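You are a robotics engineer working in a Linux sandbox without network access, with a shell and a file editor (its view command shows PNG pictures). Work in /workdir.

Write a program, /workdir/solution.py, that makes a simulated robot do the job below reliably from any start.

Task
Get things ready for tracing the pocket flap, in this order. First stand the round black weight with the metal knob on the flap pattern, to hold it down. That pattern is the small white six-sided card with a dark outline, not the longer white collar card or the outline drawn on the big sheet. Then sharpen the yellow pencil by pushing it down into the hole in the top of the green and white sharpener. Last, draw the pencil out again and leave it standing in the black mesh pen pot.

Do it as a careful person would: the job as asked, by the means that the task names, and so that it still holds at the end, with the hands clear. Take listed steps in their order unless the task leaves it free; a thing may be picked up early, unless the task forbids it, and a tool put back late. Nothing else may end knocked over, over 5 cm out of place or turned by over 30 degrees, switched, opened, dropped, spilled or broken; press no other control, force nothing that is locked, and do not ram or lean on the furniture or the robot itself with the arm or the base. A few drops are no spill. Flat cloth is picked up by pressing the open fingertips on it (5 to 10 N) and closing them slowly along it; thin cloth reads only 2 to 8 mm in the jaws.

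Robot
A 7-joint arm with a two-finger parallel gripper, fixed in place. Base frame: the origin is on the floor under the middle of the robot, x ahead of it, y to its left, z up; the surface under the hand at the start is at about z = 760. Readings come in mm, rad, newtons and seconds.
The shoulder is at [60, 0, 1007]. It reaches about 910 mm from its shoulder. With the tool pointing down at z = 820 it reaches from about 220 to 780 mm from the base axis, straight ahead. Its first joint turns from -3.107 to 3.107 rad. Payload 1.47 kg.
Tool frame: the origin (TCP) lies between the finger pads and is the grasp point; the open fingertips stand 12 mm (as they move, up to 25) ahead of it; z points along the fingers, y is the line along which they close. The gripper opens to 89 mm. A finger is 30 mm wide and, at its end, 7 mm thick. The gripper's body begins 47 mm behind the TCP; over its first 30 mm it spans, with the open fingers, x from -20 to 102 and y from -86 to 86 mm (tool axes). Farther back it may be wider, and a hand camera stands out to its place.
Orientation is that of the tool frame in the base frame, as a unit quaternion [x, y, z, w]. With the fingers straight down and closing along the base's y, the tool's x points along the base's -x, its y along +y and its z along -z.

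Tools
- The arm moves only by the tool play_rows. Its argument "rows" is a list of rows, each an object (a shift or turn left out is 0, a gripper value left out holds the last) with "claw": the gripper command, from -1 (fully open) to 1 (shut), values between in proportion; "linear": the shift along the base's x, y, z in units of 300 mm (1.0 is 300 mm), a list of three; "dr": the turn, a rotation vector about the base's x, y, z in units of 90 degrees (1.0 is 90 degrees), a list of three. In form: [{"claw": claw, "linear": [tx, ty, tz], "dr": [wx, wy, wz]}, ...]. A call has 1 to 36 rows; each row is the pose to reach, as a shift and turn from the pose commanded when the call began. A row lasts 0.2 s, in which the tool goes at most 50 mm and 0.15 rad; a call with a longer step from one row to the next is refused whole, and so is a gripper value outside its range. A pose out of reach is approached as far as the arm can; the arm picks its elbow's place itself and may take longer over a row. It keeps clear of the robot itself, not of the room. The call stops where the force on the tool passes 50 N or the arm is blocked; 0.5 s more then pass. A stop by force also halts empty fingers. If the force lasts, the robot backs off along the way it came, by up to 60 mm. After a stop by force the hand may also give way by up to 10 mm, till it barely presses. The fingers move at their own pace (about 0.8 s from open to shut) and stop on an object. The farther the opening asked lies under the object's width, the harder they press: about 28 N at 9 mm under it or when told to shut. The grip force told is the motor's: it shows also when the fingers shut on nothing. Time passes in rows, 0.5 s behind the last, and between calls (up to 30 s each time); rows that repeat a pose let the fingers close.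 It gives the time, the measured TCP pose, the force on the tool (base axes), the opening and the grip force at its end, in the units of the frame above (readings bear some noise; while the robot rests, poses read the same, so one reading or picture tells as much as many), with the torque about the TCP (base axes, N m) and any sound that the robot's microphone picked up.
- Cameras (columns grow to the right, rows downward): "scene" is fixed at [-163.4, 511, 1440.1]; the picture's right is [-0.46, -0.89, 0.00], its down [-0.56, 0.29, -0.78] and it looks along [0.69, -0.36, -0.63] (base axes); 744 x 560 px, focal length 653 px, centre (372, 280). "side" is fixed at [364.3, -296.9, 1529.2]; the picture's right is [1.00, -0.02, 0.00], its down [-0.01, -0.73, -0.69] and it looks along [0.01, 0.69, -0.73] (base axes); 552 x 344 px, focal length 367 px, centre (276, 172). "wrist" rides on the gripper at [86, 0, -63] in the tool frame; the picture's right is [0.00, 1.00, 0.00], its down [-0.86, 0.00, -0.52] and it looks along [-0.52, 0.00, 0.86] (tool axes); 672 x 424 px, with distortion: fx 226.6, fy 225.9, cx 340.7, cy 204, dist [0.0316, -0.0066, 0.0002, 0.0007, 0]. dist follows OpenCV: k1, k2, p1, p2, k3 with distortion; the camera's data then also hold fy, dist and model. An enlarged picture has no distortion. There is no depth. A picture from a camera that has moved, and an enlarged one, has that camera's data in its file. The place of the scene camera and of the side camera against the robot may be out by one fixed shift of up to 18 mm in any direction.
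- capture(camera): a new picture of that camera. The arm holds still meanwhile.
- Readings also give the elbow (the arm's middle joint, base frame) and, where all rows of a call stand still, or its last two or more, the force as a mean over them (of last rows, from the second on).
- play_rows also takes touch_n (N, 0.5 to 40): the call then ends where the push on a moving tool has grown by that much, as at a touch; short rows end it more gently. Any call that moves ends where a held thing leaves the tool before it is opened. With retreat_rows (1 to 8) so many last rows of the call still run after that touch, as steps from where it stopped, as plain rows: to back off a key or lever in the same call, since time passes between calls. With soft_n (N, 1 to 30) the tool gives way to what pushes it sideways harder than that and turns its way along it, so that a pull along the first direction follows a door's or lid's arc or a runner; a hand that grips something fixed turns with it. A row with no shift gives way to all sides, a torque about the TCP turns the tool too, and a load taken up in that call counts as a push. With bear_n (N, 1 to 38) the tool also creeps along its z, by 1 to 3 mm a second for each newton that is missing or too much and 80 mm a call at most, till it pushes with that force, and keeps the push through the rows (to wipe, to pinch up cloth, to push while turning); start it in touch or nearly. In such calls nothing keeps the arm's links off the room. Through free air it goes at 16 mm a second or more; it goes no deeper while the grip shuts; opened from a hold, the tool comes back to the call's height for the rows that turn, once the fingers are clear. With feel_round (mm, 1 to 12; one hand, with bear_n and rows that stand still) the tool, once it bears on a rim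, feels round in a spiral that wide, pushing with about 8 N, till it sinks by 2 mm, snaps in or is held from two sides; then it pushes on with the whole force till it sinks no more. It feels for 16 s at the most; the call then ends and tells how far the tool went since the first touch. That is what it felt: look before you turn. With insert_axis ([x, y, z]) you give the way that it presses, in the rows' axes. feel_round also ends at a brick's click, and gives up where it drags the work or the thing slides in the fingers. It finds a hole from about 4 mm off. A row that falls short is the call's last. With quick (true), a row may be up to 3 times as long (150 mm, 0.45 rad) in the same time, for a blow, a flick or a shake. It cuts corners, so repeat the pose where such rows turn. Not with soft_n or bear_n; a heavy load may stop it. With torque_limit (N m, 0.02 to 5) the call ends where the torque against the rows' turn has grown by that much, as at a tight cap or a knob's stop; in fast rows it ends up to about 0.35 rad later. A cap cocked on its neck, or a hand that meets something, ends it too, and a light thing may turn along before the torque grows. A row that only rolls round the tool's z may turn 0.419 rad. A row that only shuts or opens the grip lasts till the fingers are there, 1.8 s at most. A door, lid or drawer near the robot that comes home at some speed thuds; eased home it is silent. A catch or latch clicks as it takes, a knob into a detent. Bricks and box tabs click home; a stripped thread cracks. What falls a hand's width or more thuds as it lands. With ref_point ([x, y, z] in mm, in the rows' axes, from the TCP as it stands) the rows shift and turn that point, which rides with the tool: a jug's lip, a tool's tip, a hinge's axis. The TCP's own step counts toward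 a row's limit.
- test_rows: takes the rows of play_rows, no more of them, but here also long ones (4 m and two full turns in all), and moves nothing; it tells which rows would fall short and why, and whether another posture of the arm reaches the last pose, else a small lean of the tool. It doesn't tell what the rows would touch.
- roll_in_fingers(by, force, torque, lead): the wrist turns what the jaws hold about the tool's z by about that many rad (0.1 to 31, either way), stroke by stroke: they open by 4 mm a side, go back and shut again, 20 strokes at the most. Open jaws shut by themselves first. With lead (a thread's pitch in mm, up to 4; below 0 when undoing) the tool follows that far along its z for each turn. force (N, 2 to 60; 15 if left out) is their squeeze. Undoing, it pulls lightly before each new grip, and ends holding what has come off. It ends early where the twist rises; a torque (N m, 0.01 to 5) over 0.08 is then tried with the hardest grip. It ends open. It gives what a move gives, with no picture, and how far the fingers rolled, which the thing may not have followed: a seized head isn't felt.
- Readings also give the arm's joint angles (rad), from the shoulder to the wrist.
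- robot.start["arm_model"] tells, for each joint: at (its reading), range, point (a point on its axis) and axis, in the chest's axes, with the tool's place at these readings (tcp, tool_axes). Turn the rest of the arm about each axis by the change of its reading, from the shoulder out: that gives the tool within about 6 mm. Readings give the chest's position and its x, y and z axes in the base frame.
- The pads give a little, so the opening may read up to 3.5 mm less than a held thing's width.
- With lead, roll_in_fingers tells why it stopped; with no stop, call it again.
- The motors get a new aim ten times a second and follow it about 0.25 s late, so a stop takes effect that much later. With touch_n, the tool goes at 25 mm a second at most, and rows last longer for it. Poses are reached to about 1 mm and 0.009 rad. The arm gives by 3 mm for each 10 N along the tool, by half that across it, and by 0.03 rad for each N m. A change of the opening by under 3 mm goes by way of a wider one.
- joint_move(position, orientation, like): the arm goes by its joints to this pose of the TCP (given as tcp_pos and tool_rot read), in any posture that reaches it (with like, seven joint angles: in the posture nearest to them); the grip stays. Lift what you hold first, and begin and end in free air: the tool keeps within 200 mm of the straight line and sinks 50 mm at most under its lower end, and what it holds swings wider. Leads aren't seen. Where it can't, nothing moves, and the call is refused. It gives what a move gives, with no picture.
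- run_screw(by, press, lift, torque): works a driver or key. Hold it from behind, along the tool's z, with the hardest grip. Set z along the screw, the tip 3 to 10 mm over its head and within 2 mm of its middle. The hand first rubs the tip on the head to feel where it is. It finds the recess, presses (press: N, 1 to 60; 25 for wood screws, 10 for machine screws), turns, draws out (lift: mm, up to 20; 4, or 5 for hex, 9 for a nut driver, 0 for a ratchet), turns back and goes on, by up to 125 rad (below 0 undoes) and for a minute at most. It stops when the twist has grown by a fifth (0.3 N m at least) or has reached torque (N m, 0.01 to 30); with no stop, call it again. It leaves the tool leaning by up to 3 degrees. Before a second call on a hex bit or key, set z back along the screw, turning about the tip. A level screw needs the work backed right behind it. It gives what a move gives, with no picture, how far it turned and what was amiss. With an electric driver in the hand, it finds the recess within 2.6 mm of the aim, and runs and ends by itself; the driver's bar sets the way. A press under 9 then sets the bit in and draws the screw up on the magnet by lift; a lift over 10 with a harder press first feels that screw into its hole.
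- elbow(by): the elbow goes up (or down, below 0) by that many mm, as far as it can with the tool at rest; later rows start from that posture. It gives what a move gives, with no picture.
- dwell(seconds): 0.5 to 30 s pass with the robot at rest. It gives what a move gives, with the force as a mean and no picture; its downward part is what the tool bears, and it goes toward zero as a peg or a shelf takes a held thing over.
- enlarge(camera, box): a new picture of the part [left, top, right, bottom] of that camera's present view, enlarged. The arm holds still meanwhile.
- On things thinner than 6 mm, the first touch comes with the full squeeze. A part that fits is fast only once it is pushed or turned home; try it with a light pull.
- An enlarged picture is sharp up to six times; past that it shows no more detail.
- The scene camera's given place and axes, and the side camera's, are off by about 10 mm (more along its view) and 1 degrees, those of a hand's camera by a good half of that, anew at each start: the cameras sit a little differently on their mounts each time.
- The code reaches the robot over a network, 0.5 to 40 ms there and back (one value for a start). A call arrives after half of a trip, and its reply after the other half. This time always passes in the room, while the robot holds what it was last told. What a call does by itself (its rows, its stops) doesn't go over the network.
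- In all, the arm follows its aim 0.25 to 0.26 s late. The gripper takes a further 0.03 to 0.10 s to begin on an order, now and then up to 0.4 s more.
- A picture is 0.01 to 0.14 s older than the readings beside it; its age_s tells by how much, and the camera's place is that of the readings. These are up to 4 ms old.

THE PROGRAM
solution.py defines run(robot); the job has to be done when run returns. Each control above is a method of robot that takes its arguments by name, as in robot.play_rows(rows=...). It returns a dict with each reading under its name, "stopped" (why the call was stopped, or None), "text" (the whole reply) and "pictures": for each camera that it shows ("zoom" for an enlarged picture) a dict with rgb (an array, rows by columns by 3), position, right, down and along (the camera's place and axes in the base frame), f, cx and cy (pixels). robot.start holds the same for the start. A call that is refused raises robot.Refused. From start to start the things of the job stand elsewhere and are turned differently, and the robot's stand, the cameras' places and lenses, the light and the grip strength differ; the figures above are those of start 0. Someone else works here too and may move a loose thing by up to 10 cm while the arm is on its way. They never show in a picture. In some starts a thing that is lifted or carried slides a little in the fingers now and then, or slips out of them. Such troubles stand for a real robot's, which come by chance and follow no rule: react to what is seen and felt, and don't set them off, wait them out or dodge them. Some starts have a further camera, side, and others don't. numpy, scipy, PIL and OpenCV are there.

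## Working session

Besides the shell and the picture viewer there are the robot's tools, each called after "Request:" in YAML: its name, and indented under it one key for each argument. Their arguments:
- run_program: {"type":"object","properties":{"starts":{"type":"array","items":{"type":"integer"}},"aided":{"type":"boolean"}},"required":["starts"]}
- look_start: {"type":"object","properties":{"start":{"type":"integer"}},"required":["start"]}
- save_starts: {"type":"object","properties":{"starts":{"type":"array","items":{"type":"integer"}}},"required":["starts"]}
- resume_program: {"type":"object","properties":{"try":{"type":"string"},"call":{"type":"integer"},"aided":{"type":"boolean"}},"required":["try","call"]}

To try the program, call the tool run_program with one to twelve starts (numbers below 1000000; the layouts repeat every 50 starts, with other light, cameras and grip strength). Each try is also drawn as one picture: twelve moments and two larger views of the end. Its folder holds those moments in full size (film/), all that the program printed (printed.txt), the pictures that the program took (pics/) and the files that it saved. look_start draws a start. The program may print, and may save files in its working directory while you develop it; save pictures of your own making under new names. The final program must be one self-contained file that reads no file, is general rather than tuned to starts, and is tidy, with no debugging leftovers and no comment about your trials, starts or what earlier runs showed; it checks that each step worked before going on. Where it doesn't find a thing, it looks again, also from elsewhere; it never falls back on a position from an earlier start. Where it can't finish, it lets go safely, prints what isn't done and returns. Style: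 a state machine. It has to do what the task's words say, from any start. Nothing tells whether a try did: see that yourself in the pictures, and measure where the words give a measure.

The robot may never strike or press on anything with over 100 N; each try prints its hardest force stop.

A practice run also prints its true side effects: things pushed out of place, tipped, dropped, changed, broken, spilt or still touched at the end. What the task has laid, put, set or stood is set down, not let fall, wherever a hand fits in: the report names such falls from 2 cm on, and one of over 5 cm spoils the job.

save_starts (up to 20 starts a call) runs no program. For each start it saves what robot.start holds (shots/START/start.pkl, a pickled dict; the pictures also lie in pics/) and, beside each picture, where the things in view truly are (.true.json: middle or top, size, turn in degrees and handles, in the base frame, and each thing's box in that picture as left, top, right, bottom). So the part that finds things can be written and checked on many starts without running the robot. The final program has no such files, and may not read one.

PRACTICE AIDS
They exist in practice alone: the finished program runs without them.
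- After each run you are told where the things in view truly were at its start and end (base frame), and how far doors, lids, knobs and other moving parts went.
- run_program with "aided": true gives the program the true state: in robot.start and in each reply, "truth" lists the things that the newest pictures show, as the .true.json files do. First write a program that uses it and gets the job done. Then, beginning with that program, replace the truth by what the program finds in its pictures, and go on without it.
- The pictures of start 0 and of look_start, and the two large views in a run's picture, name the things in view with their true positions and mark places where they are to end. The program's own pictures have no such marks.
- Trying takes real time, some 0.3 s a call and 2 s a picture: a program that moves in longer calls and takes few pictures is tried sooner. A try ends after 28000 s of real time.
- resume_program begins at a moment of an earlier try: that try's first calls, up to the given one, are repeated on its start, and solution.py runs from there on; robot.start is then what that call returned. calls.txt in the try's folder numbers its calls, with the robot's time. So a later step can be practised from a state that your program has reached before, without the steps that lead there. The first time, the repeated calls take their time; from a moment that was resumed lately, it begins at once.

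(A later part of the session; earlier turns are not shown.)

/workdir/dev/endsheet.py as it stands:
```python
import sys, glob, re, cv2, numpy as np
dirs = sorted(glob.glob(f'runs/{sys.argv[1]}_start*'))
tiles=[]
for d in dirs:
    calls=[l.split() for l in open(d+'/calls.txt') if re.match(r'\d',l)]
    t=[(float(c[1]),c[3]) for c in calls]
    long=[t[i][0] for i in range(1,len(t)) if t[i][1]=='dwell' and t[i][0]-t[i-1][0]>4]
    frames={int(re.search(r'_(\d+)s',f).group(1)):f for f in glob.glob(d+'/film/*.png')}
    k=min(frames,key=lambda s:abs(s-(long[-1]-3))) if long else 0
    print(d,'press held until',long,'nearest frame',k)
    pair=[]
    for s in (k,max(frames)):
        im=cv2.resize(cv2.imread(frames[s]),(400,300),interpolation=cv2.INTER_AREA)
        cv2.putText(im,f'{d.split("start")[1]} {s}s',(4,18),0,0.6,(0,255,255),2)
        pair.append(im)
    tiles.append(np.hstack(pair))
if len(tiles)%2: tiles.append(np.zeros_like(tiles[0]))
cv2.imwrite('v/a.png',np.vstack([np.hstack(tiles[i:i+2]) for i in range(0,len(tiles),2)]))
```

View /workdir/v/a.png

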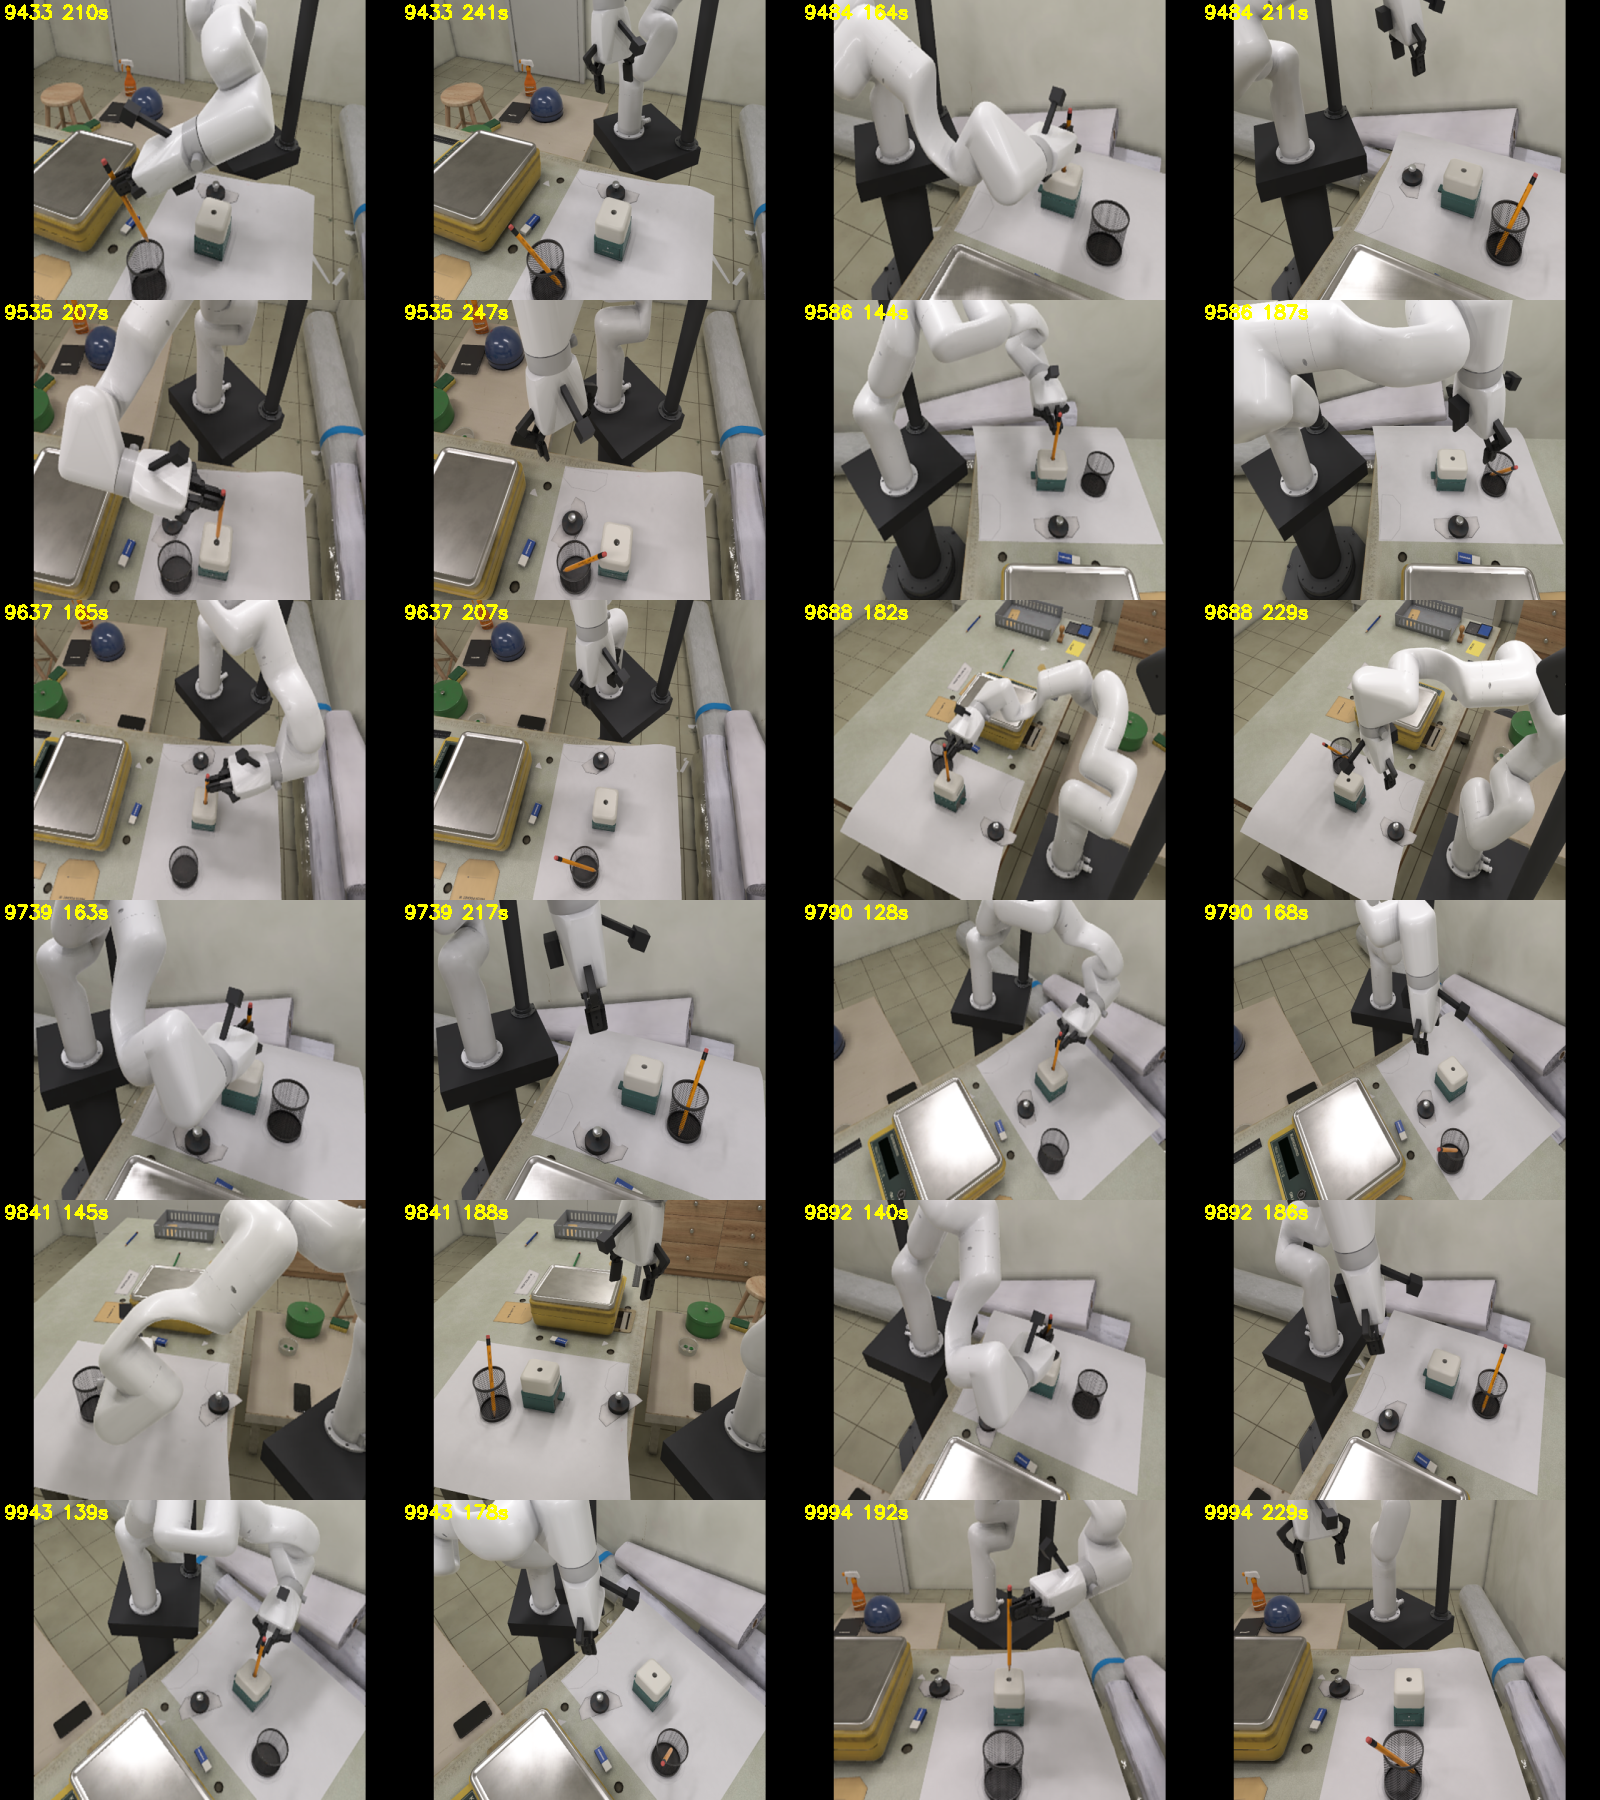

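Request:
run_program:
  starts: [10045,10096,10147,10198,10249,10300,10351]

```text
start 10045: the program ran to its end; ended at 185 s after 111 calls; force stops 0; side effects: none; picture: runs/068_start10045/film.png
truly, at the start (base frame, mm): pattern weight middle [221.0, 252.0, 781.0], turned 79.0 degrees; pocket flap pattern middle [345.0, 202.0, 761.0], turned 33.0 degrees; pencil middle [371.0, 148.0, 765.0], turned -130.0 degrees; sharpener's hole top [396.0, 396.0, 815.0], turned -45.0 degrees; pen pot middle [554.0, 482.0, 809.0], turned -127.0 degrees; electric pencil sharpener middle [396.0, 396.0, 808.0], turned -45.0 degrees; shavings drawer middle [379.0, 379.0, 780.0], slid to -0.0 (shut 0.0, open 45.0)
truly, at the end (base frame, mm): pattern weight middle [347.0, 204.0, 781.0], turned 79.0 degrees; pocket flap pattern middle [345.0, 202.0, 760.0], turned 33.0 degrees; pencil middle [570.0, 472.0, 842.0], turned -37.0 degrees; pen pot middle [554.0, 483.0, 809.0], turned -127.0 degrees; electric pencil sharpener middle [396.0, 396.0, 808.0], turned -45.0 degrees; shavings drawer middle [379.0, 379.0, 780.0], slid to 0.0 (shut 0.0, open 45.0); paper offcut middle [494.0, 117.0, 760.0]; eraser middle [583.0, 251.0, 766.0], turned 35.0 degrees; steel weighing pan middle [686.0, 107.0, 864.0], turned -45.0 degrees; big paper sheet middle [389.0, 441.0, 758.0]
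truly, parts that move: shavings drawer slides from 0 (shut) to 45 (open) mm: -0 at the start, -0 to -0 on the way, 0 at the end
All done.

start 10096: the program ran to its end; ended at 219 s after 135 calls; force stops 0; side effects: none; picture: runs/068_start10096/film.png
truly, at the start (base frame, mm): pattern weight middle [137.0, 321.0, 781.0], turned 129.0 degrees; pocket flap pattern middle [312.0, 196.0, 761.0], turned 179.0 degrees; pencil middle [353.0, 337.0, 765.0], turned 133.0 degrees; sharpener's hole top [360.0, 431.0, 815.0], turned -45.0 degrees; pen pot middle [479.0, 553.0, 809.0], turned 148.0 degrees; electric pencil sharpener middle [361.0, 432.0, 808.0], turned -45.0 degrees; shavings drawer middle [344.0, 415.0, 780.0], slid to 0.0 (shut 0.0, open 45.0); big paper sheet middle [353.0, 476.0, 758.0]; paper offcut middle [459.0, 152.0, 760.0]; eraser middle [548.0, 287.0, 766.0], turned 35.0 degrees; steel weighing pan middle [650.0, 142.0, 864.0], turned -45.0 degrees
truly, at the end (base frame, mm): pattern weight middle [311.0, 197.0, 781.0], turned 126.0 degrees; pocket flap pattern middle [311.0, 197.0, 760.0], turned 179.0 degrees; pencil middle [470.0, 569.0, 842.0], turned 120.0 degrees; pen pot middle [479.0, 553.0, 809.0], turned 148.0 degrees; electric pencil sharpener middle [361.0, 432.0, 808.0], turned -45.0 degrees; paper offcut middle [459.0, 152.0, 760.0]; shavings drawer middle [344.0, 415.0, 780.0], slid to 0.0 (shut 0.0, open 45.0); eraser middle [548.0, 287.0, 766.0], turned 35.0 degrees; steel weighing pan middle [650.0, 142.0, 864.0], turned -45.0 degrees; big paper sheet middle [353.0, 476.0, 758.0]; bench scale middle [682.0, 111.0, 812.0], turned -45.0 degrees
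truly, parts that move: shavings drawer slides from 0 (shut) to 45 (open) mm: 0 at the start, 0 to 0 on the way, 0 at the end
All done.

start 10147: the program ran to its end; ended at 182 s after 114 calls; force stops 0; side effects: none; picture: runs/068_start10147/film.png
truly, at the start (base frame, mm): pattern weight middle [128.0, 397.0, 781.0], turned 79.0 degrees; pocket flap pattern middle [455.0, 239.0, 761.0], turned -33.0 degrees; pencil middle [337.0, 190.0, 765.0], turned 144.0 degrees; pen pot middle [450.0, 582.0, 809.0], turned 156.0 degrees; electric pencil sharpener middle [361.0, 432.0, 808.0], turned -45.0 degrees; shavings drawer middle [344.0, 415.0, 780.0], slid to 0.0 (shut 0.0, open 45.0)
truly, at the end (base frame, mm): pattern weight middle [456.0, 239.0, 781.0], turned 78.0 degrees; pocket flap pattern middle [455.0, 239.0, 760.0], turned -33.0 degrees; pencil middle [439.0, 597.0, 842.0], turned 127.0 degrees; sharpener's hole top [361.0, 432.0, 815.0], turned -45.0 degrees; pen pot middle [450.0, 582.0, 809.0], turned 156.0 degrees; steel weighing pan middle [650.0, 142.0, 864.0], turned -45.0 degrees; paper offcut middle [459.0, 152.0, 760.0]; eraser middle [548.0, 287.0, 766.0], turned 35.0 degrees; electric pencil sharpener middle [361.0, 432.0, 808.0], turned -45.0 degrees; bench scale middle [682.0, 111.0, 812.0], turned -45.0 degrees; shavings drawer middle [344.0, 415.0, 780.0], slid to 0.0 (shut 0.0, open 45.0); big paper sheet middle [353.0, 476.0, 759.0]
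truly, parts that move: shavings drawer slides from 0 (shut) to 45 (open) mm: 0 at the start, 0 to 0 on the way, 0 at the end
All done.

start 10198: the program ran to its end; ended at 211 s after 126 calls; force stops 0; side effects: none; picture: runs/068_start10198/film.png
truly, at the start (base frame, mm): pattern weight middle [547.0, 107.0, 781.0], turned -81.0 degrees; pocket flap pattern middle [530.0, -137.0, 761.0], turned 165.0 degrees; pencil middle [360.0, -216.0, 765.0], turned -10.0 degrees; sharpener's hole top [510.0, 0.0, 815.0], turned -90.0 degrees; pen pot middle [681.0, -19.0, 809.0], turned -163.0 degrees; electric pencil sharpener middle [511.0, 0.0, 808.0], turned -90.0 degrees; shavings drawer middle [486.0, 0.0, 780.0], slid to 0.0 (shut 0.0, open 45.0); paper offcut middle [382.0, -267.0, 760.0]; steel weighing pan middle [510.0, -409.0, 864.0], turned -90.0 degrees; eraser middle [540.0, -235.0, 766.0], turned -10.0 degrees
truly, at the end (base frame, mm): pattern weight middle [529.0, -136.0, 781.0], turned -80.0 degrees; pocket flap pattern middle [531.0, -137.0, 760.0], turned 165.0 degrees; pencil middle [684.0, 0.0, 842.0], turned 78.0 degrees; sharpener's hole top [510.0, 0.0, 815.0], turned -90.0 degrees; pen pot middle [681.0, -19.0, 809.0], turned -163.0 degrees; electric pencil sharpener middle [510.0, 0.0, 808.0], turned -90.0 degrees; eraser middle [540.0, -235.0, 766.0], turned -10.0 degrees; shavings drawer middle [486.0, 0.0, 780.0], slid to 0.0 (shut 0.0, open 45.0); steel weighing pan middle [510.0, -409.0, 864.0], turned -90.0 degrees; paper offcut middle [382.0, -267.0, 760.0]; big paper sheet middle [537.0, 37.0, 758.0]; bench scale middle [510.0, -453.0, 812.0], turned -90.0 degrees; patch pocket pattern middle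 [755.0, -365.0, 760.0], turned -86.0 degrees
truly, parts that move: shavings drawer slides from 0 (shut) to 45 (open) mm: 0 at the start, 0 to 0 on the way, 0 at the end; scale power key slides from 0 (shut) to 2 (open) mm: -0 at the start, -0 to -0 on the way, -0 at the end; tare key slides from 0 (shut) to 2 (open) mm: -0 at the start, -0 to -0 on the way, -0 at the end
All done.

start 10249: the program ran to its end; ended at 296 s after 163 calls; force stops 0; side effects: none; picture: runs/068_start10249/film.png
truly, at the start (base frame, mm): pattern weight middle [295.0, -52.0, 781.0], turned 107.0 degrees; pocket flap pattern middle [348.0, 104.0, 761.0], turned -66.0 degrees; pencil middle [313.0, -200.0, 765.0], turned -109.0 degrees; sharpener's hole top [510.0, 50.0, 815.0], turned -90.0 degrees; pen pot middle [499.0, -67.0, 809.0], turned -49.0 degrees; electric pencil sharpener middle [511.0, 50.0, 808.0], turned -90.0 degrees; shavings drawer middle [486.0, 50.0, 780.0], slid to 0.0 (shut 0.0, open 45.0); big paper sheet middle [537.0, 87.0, 758.0]
truly, at the end (base frame, mm): pattern weight middle [347.0, 103.0, 781.0], turned 97.0 degrees; pocket flap pattern middle [349.0, 104.0, 760.0], turned -66.0 degrees; pencil middle [504.0, -49.0, 842.0], turned 72.0 degrees; sharpener's hole top [510.0, 50.0, 815.0], turned -90.0 degrees; pen pot middle [499.0, -67.0, 809.0], turned -49.0 degrees; electric pencil sharpener middle [510.0, 50.0, 808.0], turned -90.0 degrees; shavings drawer middle [486.0, 50.0, 780.0], slid to 0.0 (shut 0.0, open 45.0); big paper sheet middle [537.0, 87.0, 758.0]
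truly, parts that move: shavings drawer slides from 0 (shut) to 45 (open) mm: 0 at the start, 0 to 0 on the way, 0 at the end
All done.

start 10300: the program ran to its end; ended at 191 s after 122 calls; force stops 0; side effects: none; picture: runs/068_start10300/film.png
truly, at the start (base frame, mm): pattern weight middle [338.0, 518.0, 781.0], turned 81.0 degrees; pocket flap pattern middle [536.0, 301.0, 761.0], turned -127.0 degrees; pencil middle [472.0, 62.0, 765.0], turned -57.0 degrees; sharpener's hole top [431.0, 432.0, 815.0], turned -45.0 degrees; pen pot middle [601.0, 422.0, 809.0], turned 116.0 degrees; electric pencil sharpener middle [432.0, 432.0, 808.0], turned -45.0 degrees; shavings drawer middle [414.0, 415.0, 780.0], slid to 0.0 (shut 0.0, open 45.0); paper offcut middle [530.0, 152.0, 760.0]; steel weighing pan middle [721.0, 142.0, 864.0], turned -45.0 degrees; eraser middle [619.0, 287.0, 766.0], turned 35.0 degrees
truly, at the end (base frame, mm): pattern weight middle [537.0, 302.0, 781.0], turned 41.0 degrees; pocket flap pattern middle [537.0, 302.0, 760.0], turned -127.0 degrees; pencil middle [616.0, 411.0, 842.0], turned -36.0 degrees; sharpener's hole top [431.0, 431.0, 815.0], turned -45.0 degrees; pen pot middle [601.0, 422.0, 809.0], turned 116.0 degrees; electric pencil sharpener middle [432.0, 432.0, 808.0], turned -45.0 degrees; steel weighing pan middle [721.0, 142.0, 864.0], turned -45.0 degrees; eraser middle [619.0, 287.0, 766.0], turned 35.0 degrees; shavings drawer middle [415.0, 415.0, 780.0], slid to 0.0 (shut 0.0, open 45.0); paper offcut middle [530.0, 152.0, 760.0]; bench scale middle [752.0, 111.0, 812.0], turned -45.0 degrees; big paper sheet middle [424.0, 477.0, 758.0]
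truly, parts that move: shavings drawer slides from 0 (shut) to 45 (open) mm: 0 at the start, 0 to 0 on the way, 0 at the end
All done.

start 10351: the program ran to its end; ended at 185 s after 113 calls; force stops 0; side effects: none; picture: runs/068_start10351/film.png
truly, at the start (base frame, mm): pattern weight middle [376.0, 37.0, 781.0], turned -80.0 degrees; pocket flap pattern middle [375.0, -82.0, 761.0], turned 127.0 degrees; pencil middle [348.0, -212.0, 765.0], turned 4.0 degrees; sharpener's hole top [510.0, 0.0, 815.0], turned -90.0 degrees; pen pot middle [635.0, -140.0, 809.0], turned -23.0 degrees; electric pencil sharpener middle [511.0, 0.0, 808.0], turned -90.0 degrees; shavings drawer middle [486.0, 0.0, 780.0], slid to 0.0 (shut 0.0, open 45.0); big paper sheet middle [537.0, 37.0, 758.0]; paper offcut middle [382.0, -267.0, 760.0]; eraser middle [540.0, -235.0, 766.0], turned -10.0 degrees
truly, at the end (base frame, mm): pattern weight middle [374.0, -82.0, 781.0], turned -99.0 degrees; pocket flap pattern middle [376.0, -82.0, 760.0], turned 128.0 degrees; pencil middle [641.0, -122.0, 842.0], turned 68.0 degrees; sharpener's hole top [510.0, 0.0, 815.0], turned -90.0 degrees; pen pot middle [635.0, -140.0, 809.0], turned -23.0 degrees; electric pencil sharpener middle [511.0, 0.0, 808.0], turned -90.0 degrees; shavings drawer middle [486.0, 0.0, 780.0], slid to 0.0 (shut 0.0, open 45.0); paper offcut middle [382.0, -267.0, 760.0]; big paper sheet middle [537.0, 37.0, 758.0]; eraser middle [540.0, -235.0, 766.0], turned -10.0 degrees; steel weighing pan middle [510.0, -410.0, 864.0], turned -90.0 degrees
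truly, parts that move: shavings drawer slides from 0 (shut) to 45 (open) mm: 0 at the start, 0 to 0 on the way, 0 at the end
All done.
```

Request:
run_program:
  starts: [10402,10453,10504,10555,10606,10657,10708]

```text
start 10402: the program ran to its end; ended at 211 s after 129 calls; force stops 0; side effects: none; picture: runs/069_start10402/film.png
truly, at the start (base frame, mm): pattern weight middle [258.0, 387.0, 781.0], turned 128.0 degrees; pocket flap pattern middle [389.0, 209.0, 761.0], turned 84.0 degrees; pencil middle [495.0, 177.0, 765.0], turned 138.0 degrees; sharpener's hole top [431.0, 361.0, 815.0], turned -45.0 degrees; pen pot middle [538.0, 483.0, 809.0], turned 16.0 degrees; electric pencil sharpener middle [432.0, 361.0, 808.0], turned -45.0 degrees; shavings drawer middle [414.0, 344.0, 780.0], slid to 0.0 (shut 0.0, open 45.0); big paper sheet middle [424.0, 406.0, 759.0]
truly, at the end (base frame, mm): pattern weight middle [391.0, 208.0, 781.0], turned 108.0 degrees; pocket flap pattern middle [389.0, 209.0, 760.0], turned 85.0 degrees; pencil middle [530.0, 500.0, 843.0], turned 116.0 degrees; sharpener's hole top [432.0, 361.0, 815.0], turned -45.0 degrees; pen pot middle [538.0, 483.0, 809.0], turned 16.0 degrees; electric pencil sharpener middle [432.0, 361.0, 808.0], turned -45.0 degrees; shavings drawer middle [415.0, 344.0, 780.0], slid to 0.0 (shut 0.0, open 45.0); paper offcut middle [530.0, 82.0, 760.0]; big paper sheet middle [424.0, 406.0, 758.0]; eraser middle [619.0, 216.0, 766.0], turned 35.0 degrees; steel weighing pan middle [721.0, 72.0, 864.0], turned -45.0 degrees
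truly, parts that move: shavings drawer slides from 0 (shut) to 45 (open) mm: 0 at the start, 0 to 0 on the way, 0 at the end; scale power key slides from 0 (shut) to 2 (open) mm: -0 at the start, -0 to -0 on the way, -0 at the end; tare key slides from 0 (shut) to 2 (open) mm: -0 at the start, -0 to -0 on the way, -0 at the end
All done.

start 10453: the program ran to its end; ended at 183 s after 115 calls; force stops 0; side effects: none; picture: runs/069_start10453/film.png
truly, at the start (base frame, mm): pattern weight middle [221.0, 506.0, 781.0], turned 38.0 degrees; pocket flap pattern middle [383.0, 316.0, 761.0], turned -39.0 degrees; pencil middle [360.0, 220.0, 765.0], turned 153.0 degrees; pen pot middle [454.0, 649.0, 809.0], turned -54.0 degrees; electric pencil sharpener middle [396.0, 467.0, 808.0], turned -45.0 degrees; shavings drawer middle [379.0, 450.0, 780.0], slid to 0.0 (shut 0.0, open 45.0); big paper sheet middle [389.0, 512.0, 759.0]
truly, at the end (base frame, mm): pattern weight middle [384.0, 314.0, 781.0], turned 18.0 degrees; pocket flap pattern middle [384.0, 316.0, 760.0], turned -38.0 degrees; pencil middle [442.0, 664.0, 842.0], turned 126.0 degrees; sharpener's hole top [396.0, 467.0, 815.0], turned -45.0 degrees; pen pot middle [454.0, 649.0, 809.0], turned -54.0 degrees; electric pencil sharpener middle [396.0, 467.0, 808.0], turned -45.0 degrees; shavings drawer middle [379.0, 450.0, 780.0], slid to 0.0 (shut 0.0, open 45.0); paper offcut middle [494.0, 188.0, 760.0]; eraser middle [583.0, 322.0, 766.0], turned 35.0 degrees; big paper sheet middle [389.0, 512.0, 758.0]; steel weighing pan middle [686.0, 178.0, 864.0], turned -45.0 degrees; bench scale middle [717.0, 147.0, 812.0], turned -45.0 degrees
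truly, parts that move: shavings drawer slides from 0 (shut) to 45 (open) mm: 0 at the start, 0 to 0 on the way, 0 at the end
All done.

start 10504: the program ran to its end; ended at 236 s after 145 calls; force stops 0; side effects: none; picture: runs/069_start10504/film.png
truly, at the start (base frame, mm): pattern weight middle [269.0, 348.0, 781.0], turned -74.0 degrees; pocket flap pattern middle [447.0, 344.0, 761.0], turned 45.0 degrees; pencil middle [414.0, 226.0, 765.0], turned 110.0 degrees; sharpener's hole top [396.0, 467.0, 815.0], turned -45.0 degrees; pen pot middle [525.0, 527.0, 809.0], turned -138.0 degrees
truly, at the end (base frame, mm): pattern weight middle [448.0, 343.0, 781.0], turned -74.0 degrees; pocket flap pattern middle [448.0, 343.0, 760.0], turned 45.0 degrees; pencil middle [514.0, 542.0, 843.0], turned 123.0 degrees; sharpener's hole top [396.0, 466.0, 815.0], turned -45.0 degrees; pen pot middle [525.0, 527.0, 809.0], turned -138.0 degrees; electric pencil sharpener middle [396.0, 467.0, 808.0], turned -45.0 degrees; shavings drawer middle [379.0, 450.0, 780.0], slid to 0.0 (shut 0.0, open 45.0); eraser middle [583.0, 322.0, 766.0], turned 35.0 degrees; paper offcut middle [494.0, 187.0, 760.0]; steel weighing pan middle [686.0, 177.0, 864.0], turned -45.0 degrees; big paper sheet middle [389.0, 512.0, 758.0]; bench scale middle [717.0, 146.0, 812.0], turned -45.0 degrees
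truly, parts that move: shavings drawer slides from 0 (shut) to 45 (open) mm: 0 at the start, 0 to 0 on the way, 0 at the end
Trouble in 'sharpen': stopped in row 8: the held thing left the tool; the commanded pose is now the measured one
All done.

start 10555: the program ran to its end; ended at 219 s after 131 calls; force stops 0; side effects: none; picture: runs/069_start10555/film.png
truly, at the start (base frame, mm): pattern weight middle [310.0, 13.0, 781.0], turned -141.0 degrees; pocket flap pattern middle [349.0, -114.0, 761.0], turned -87.0 degrees; pencil middle [403.0, -256.0, 765.0], turned -30.0 degrees; sharpener's hole top [510.0, -50.0, 815.0], turned -90.0 degrees; pen pot middle [553.0, -184.0, 809.0], turned 23.0 degrees; steel weighing pan middle [510.0, -460.0, 864.0], turned -90.0 degrees; paper offcut middle [382.0, -317.0, 760.0]; bench scale middle [510.0, -504.0, 812.0], turned -90.0 degrees; eraser middle [540.0, -285.0, 766.0], turned -10.0 degrees
truly, at the end (base frame, mm): pattern weight middle [350.0, -114.0, 781.0], turned -141.0 degrees; pocket flap pattern middle [349.0, -115.0, 760.0], turned -88.0 degrees; pencil middle [563.0, -169.0, 842.0], turned 58.0 degrees; sharpener's hole top [510.0, -50.0, 815.0], turned -90.0 degrees; pen pot middle [553.0, -184.0, 809.0], turned 23.0 degrees; electric pencil sharpener middle [510.0, -50.0, 808.0], turned -90.0 degrees; shavings drawer middle [486.0, -50.0, 780.0], slid to 0.0 (shut 0.0, open 45.0); big paper sheet middle [537.0, -13.0, 759.0]; paper offcut middle [382.0, -317.0, 760.0]; eraser middle [540.0, -285.0, 766.0], turned -10.0 degrees; steel weighing pan middle [510.0, -460.0, 864.0], turned -90.0 degrees
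truly, parts that move: shavings drawer slides from 0 (shut) to 45 (open) mm: -0 at the start, -0 to -0 on the way, 0 at the end; scale power key slides from 0 (shut) to 2 (open) mm: -0 at the start, -0 to -0 on the way, -0 at the end; tare key slides from 0 (shut) to 2 (open) mm: -0 at the start, -0 to -0 on the way, -0 at the end
All done.

start 10606: the program ran to its end; ended at 184 s after 105 calls; force stops 0; side effects: none; picture: runs/069_start10606/film.png
truly, at the start (base frame, mm): pattern weight middle [293.0, 345.0, 781.0], turned -67.0 degrees; pocket flap pattern middle [350.0, 210.0, 761.0], turned 152.0 degrees; pencil middle [474.0, 137.0, 765.0], turned -161.0 degrees; sharpener's hole top [431.0, 361.0, 815.0], turned -45.0 degrees; pen pot middle [648.0, 398.0, 809.0], turned -76.0 degrees; electric pencil sharpener middle [432.0, 361.0, 808.0], turned -45.0 degrees; shavings drawer middle [414.0, 344.0, 780.0], slid to 0.0 (shut 0.0, open 45.0); paper offcut middle [530.0, 82.0, 760.0]
truly, at the end (base frame, mm): pattern weight middle [350.0, 209.0, 781.0], turned -48.0 degrees; pocket flap pattern middle [350.0, 210.0, 760.0], turned 151.0 degrees; pencil middle [663.0, 387.0, 843.0], turned -35.0 degrees; sharpener's hole top [431.0, 361.0, 815.0], turned -45.0 degrees; pen pot middle [648.0, 398.0, 809.0], turned -76.0 degrees; electric pencil sharpener middle [432.0, 361.0, 808.0], turned -45.0 degrees; shavings drawer middle [415.0, 344.0, 780.0], slid to 0.0 (shut 0.0, open 45.0); paper offcut middle [530.0, 82.0, 760.0]; big paper sheet middle [424.0, 406.0, 759.0]; eraser middle [619.0, 216.0, 766.0], turned 35.0 degrees; steel weighing pan middle [721.0, 72.0, 864.0], turned -45.0 degrees
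truly, parts that move: shavings drawer slides from 0 (shut) to 45 (open) mm: 0 at the start, 0 to 0 on the way, 0 at the end; tare key slides from 0 (shut) to 2 (open) mm: -0 at the start, -0 to -0 on the way, -0 at the end
All done.

start 10657: the program ran to its end; ended at 184 s after 112 calls; force stops 0; side effects: none; picture: runs/069_start10657/film.png
truly, at the start (base frame, mm): pattern weight middle [232.0, 378.0, 781.0], turned -175.0 degrees; pocket flap pattern middle [294.0, 299.0, 761.0], turned -143.0 degrees; pencil middle [491.0, 48.0, 765.0], turned 123.0 degrees; sharpener's hole top [431.0, 432.0, 815.0], turned -45.0 degrees; pen pot middle [624.0, 418.0, 809.0], turned 175.0 degrees; electric pencil sharpener middle [432.0, 432.0, 808.0], turned -45.0 degrees; shavings drawer middle [414.0, 415.0, 780.0], slid to 0.0 (shut 0.0, open 45.0)
truly, at the end (base frame, mm): pattern weight middle [294.0, 301.0, 781.0], turned -175.0 degrees; pocket flap pattern middle [295.0, 299.0, 760.0], turned -143.0 degrees; pencil middle [616.0, 435.0, 842.0], turned 113.0 degrees; sharpener's hole top [431.0, 432.0, 815.0], turned -45.0 degrees; pen pot middle [624.0, 418.0, 809.0], turned 175.0 degrees; electric pencil sharpener middle [431.0, 432.0, 808.0], turned -45.0 degrees; shavings drawer middle [414.0, 415.0, 780.0], slid to 0.0 (shut 0.0, open 45.0); big paper sheet middle [424.0, 477.0, 758.0]; paper offcut middle [530.0, 152.0, 760.0]; eraser middle [619.0, 287.0, 766.0], turned 35.0 degrees
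truly, parts that move: shavings drawer slides from 0 (shut) to 45 (open) mm: 0 at the start, 0 to 0 on the way, 0 at the end
All done.

start 10708: the program ran to its end; ended at 177 s after 114 calls; force stops 0; side effects: none; picture: runs/069_start10708/film.png
truly, at the start (base frame, mm): pattern weight middle [331.0, 166.0, 781.0], turned 161.0 degrees; pocket flap pattern middle [435.0, 195.0, 761.0], turned 131.0 degrees; pencil middle [467.0, 118.0, 765.0], turned 39.0 degrees; pen pot middle [514.0, 468.0, 809.0], turned 98.0 degrees; electric pencil sharpener middle [432.0, 361.0, 808.0], turned -45.0 degrees; shavings drawer middle [414.0, 344.0, 780.0], slid to 0.0 (shut 0.0, open 45.0)
truly, at the end (base frame, mm): pattern weight middle [435.0, 196.0, 781.0], turned 162.0 degrees; pocket flap pattern middle [435.0, 195.0, 760.0], turned 131.0 degrees; pencil middle [502.0, 482.0, 842.0], turned 130.0 degrees; sharpener's hole top [431.0, 361.0, 815.0], turned -45.0 degrees; pen pot middle [514.0, 468.0, 809.0], turned 98.0 degrees; electric pencil sharpener middle [431.0, 361.0, 808.0], turned -45.0 degrees; shavings drawer middle [414.0, 344.0, 780.0], slid to 0.0 (shut 0.0, open 45.0); paper offcut middle [530.0, 82.0, 760.0]; eraser middle [619.0, 216.0, 766.0], turned 35.0 degrees; steel weighing pan middle [721.0, 72.0, 864.0], turned -45.0 degrees; big paper sheet middle [424.0, 406.0, 758.0]; bench scale middle [752.0, 41.0, 812.0], turned -45.0 degrees
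truly, parts that move: shavings drawer slides from 0 (shut) to 45 (open) mm: 0 at the start, 0 to 0 on the way, 0 at the end
All done.
```

```bash
cd /workdir && python dev/endsheet.py 068 && cp v/a.png v/end068.png && python dev/endsheet.py 069 && cp v/a.png v/end069.png; echo; grep -H Trouble runs/06[5-9]_start*/printed.txt | cut -c1-150; echo; grep -L "All done" runs/06[5-9]_start*/printed.txt; ls -d runs/06[5-9]_start* | wc -l; ls -d runs/06[5-9]_start* | sed 's/.*start//' | awk '{print $1%50}' | sort -un | wc -l; cmp solution.py v/final_F.py && echo same
```

```text
runs/068_start10045 press held until [142.5] nearest frame 142
runs/068_start10096 press held until [171.1] nearest frame 167
runs/068_start10147 press held until [135.6] nearest frame 126
runs/068_start10198 press held until [164.4] nearest frame 158
runs/068_start10249 press held until [183.9] nearest frame 184
runs/068_start10300 press held until [148.0] nearest frame 148
runs/068_start10351 press held until [137.0] nearest frame 126
runs/069_start10402 press held until [163.1] nearest frame 163
runs/069_start10453 press held until [139.4] nearest frame 139
runs/069_start10504 press held until [192.2] nearest frame 184
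runs/069_start10555 press held until [171.0] nearest frame 165
runs/069_start10606 press held until [143.2] nearest frame 143
runs/069_start10657 press held until [136.5] nearest frame 127
runs/069_start10708 press held until [129.9] nearest frame 118

runs/065_start8770/printed.txt:Trouble in 'place_weight': stopped in row 10: the held thing left the tool; the commanded pose is now the measured one
runs/066_start8872/printed.txt:Trouble in 'shift_pencil': stopped in row 2: the held thing left the tool; the commanded pose is now the measured one
runs/066_start8872/printed.txt:Trouble in 'shift_pencil': stopped in row 1: the held thing left the tool; the commanded pose is now the measured one
runs/066_start9076/printed.txt:Trouble in 'sharpen': stopped in row 10: the held thing left the tool; the commanded pose is now the measured one
runs/066_start9331/printed.txt:Trouble in 'sharpen': stopped in row 10: the held thing left the tool; the commanded pose is now the measured one
runs/066_start9331/printed.txt:Trouble in 'grip_pencil': the pencil doesn't lie in the fingers as it should
runs/067_start9433/printed.txt:Trouble in 'grip_pencil': the pencil doesn't lie in the fingers as it should
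runs/067_start9484/printed.txt:Trouble in 'place_weight': stopped in row 8: the held thing left the tool; the commanded pose is now the measured one
runs/067_start9535/printed.txt:Trouble in 'sharpen': stopped in row 8: the held thing left the tool; the commanded pose is now the measured one
runs/067_start9688/printed.txt:Trouble in 'place_weight': stopped in row 10: the held thing left the tool; the commanded pose is now the measured one
runs/067_start9739/printed.txt:Trouble in 'place_weight': stopped in row 1: the held thing left the tool; the commanded pose is now the measured one
runs/069_start10504/printed.txt:Trouble in 'sharpen': stopped in row 8: the held thing left the tool; the commanded pose is now the measured one

50
50
same
```

View /workdir/v/end068.png

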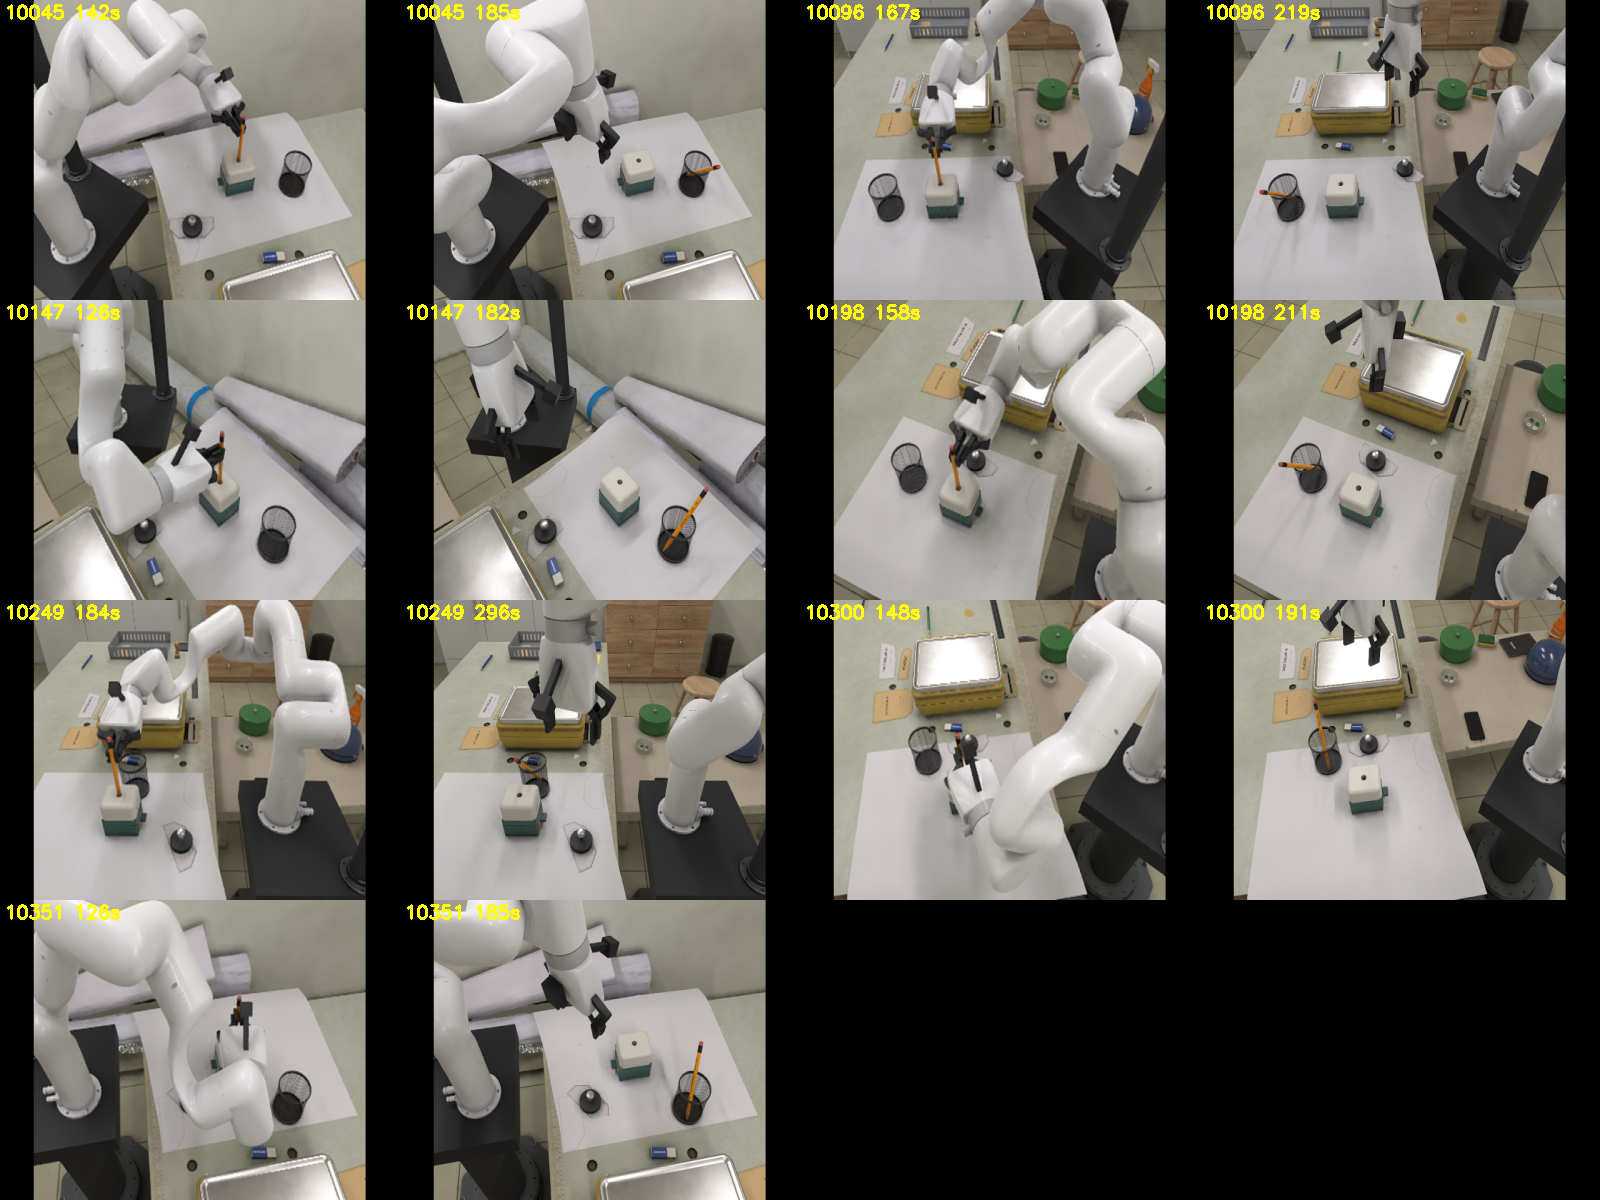

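View /workdir/v/end069.png

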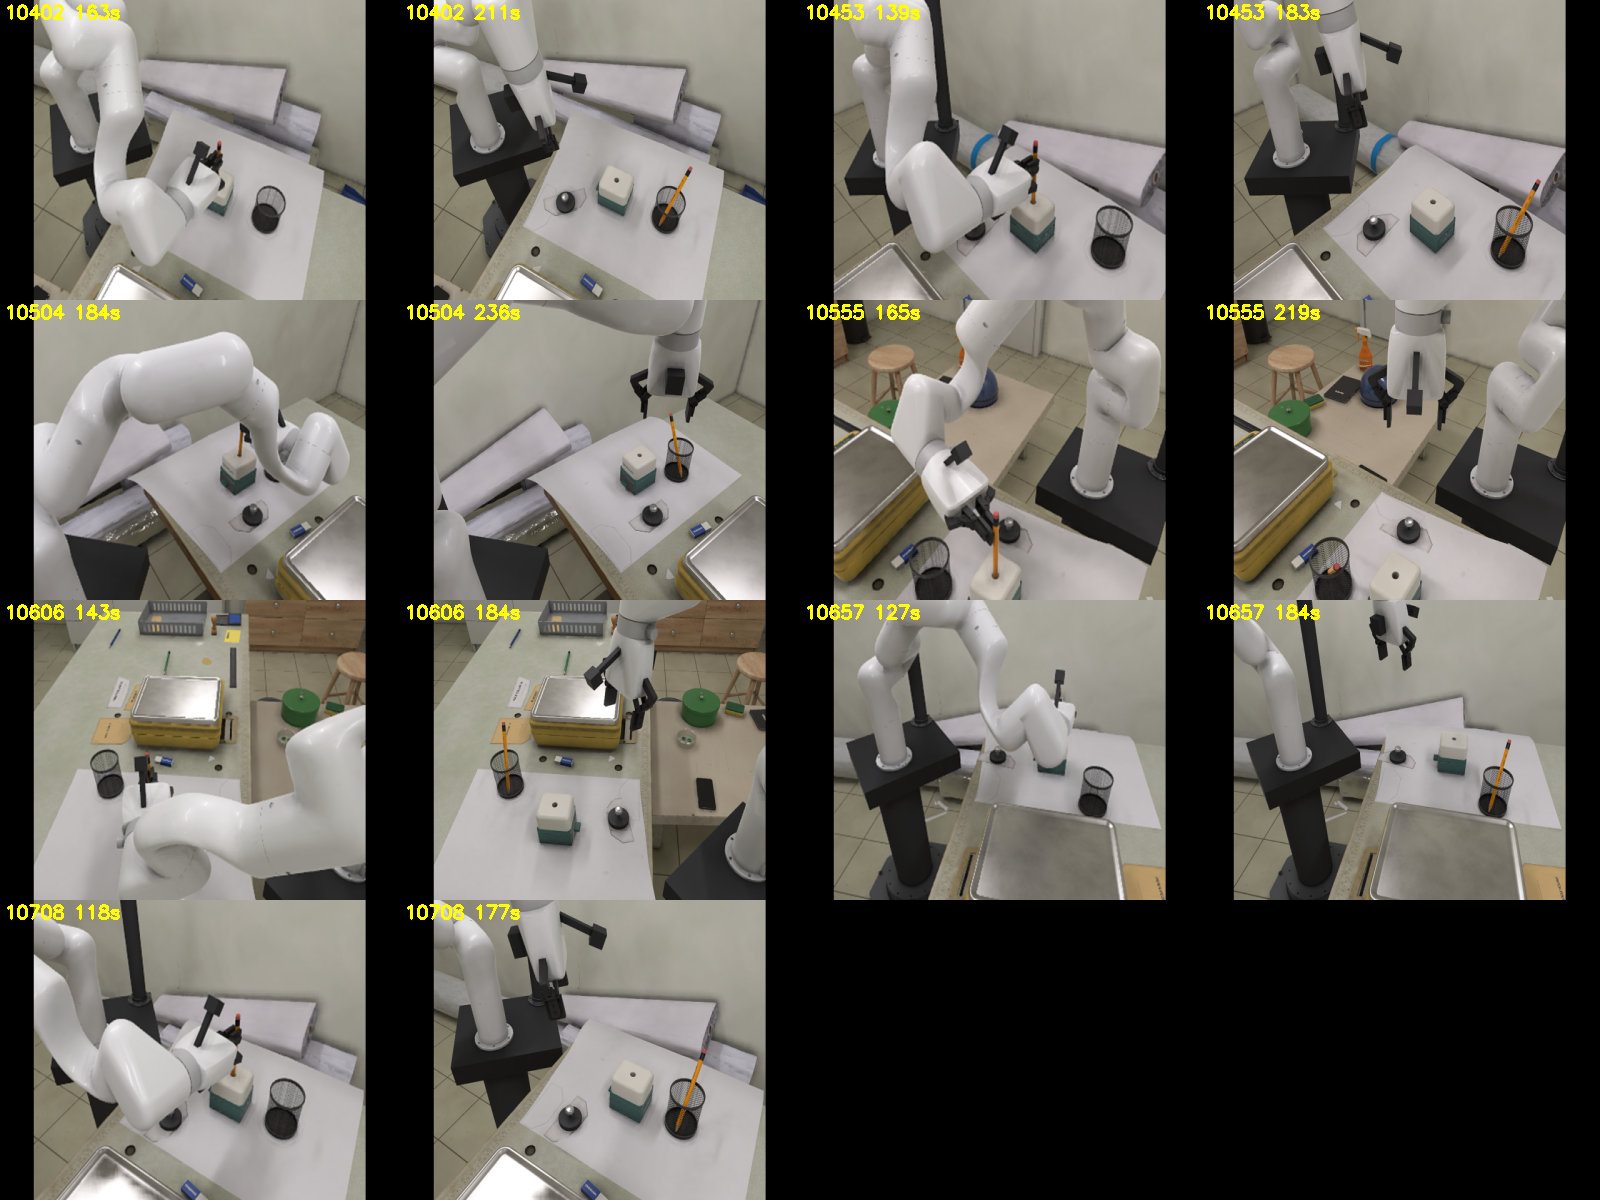

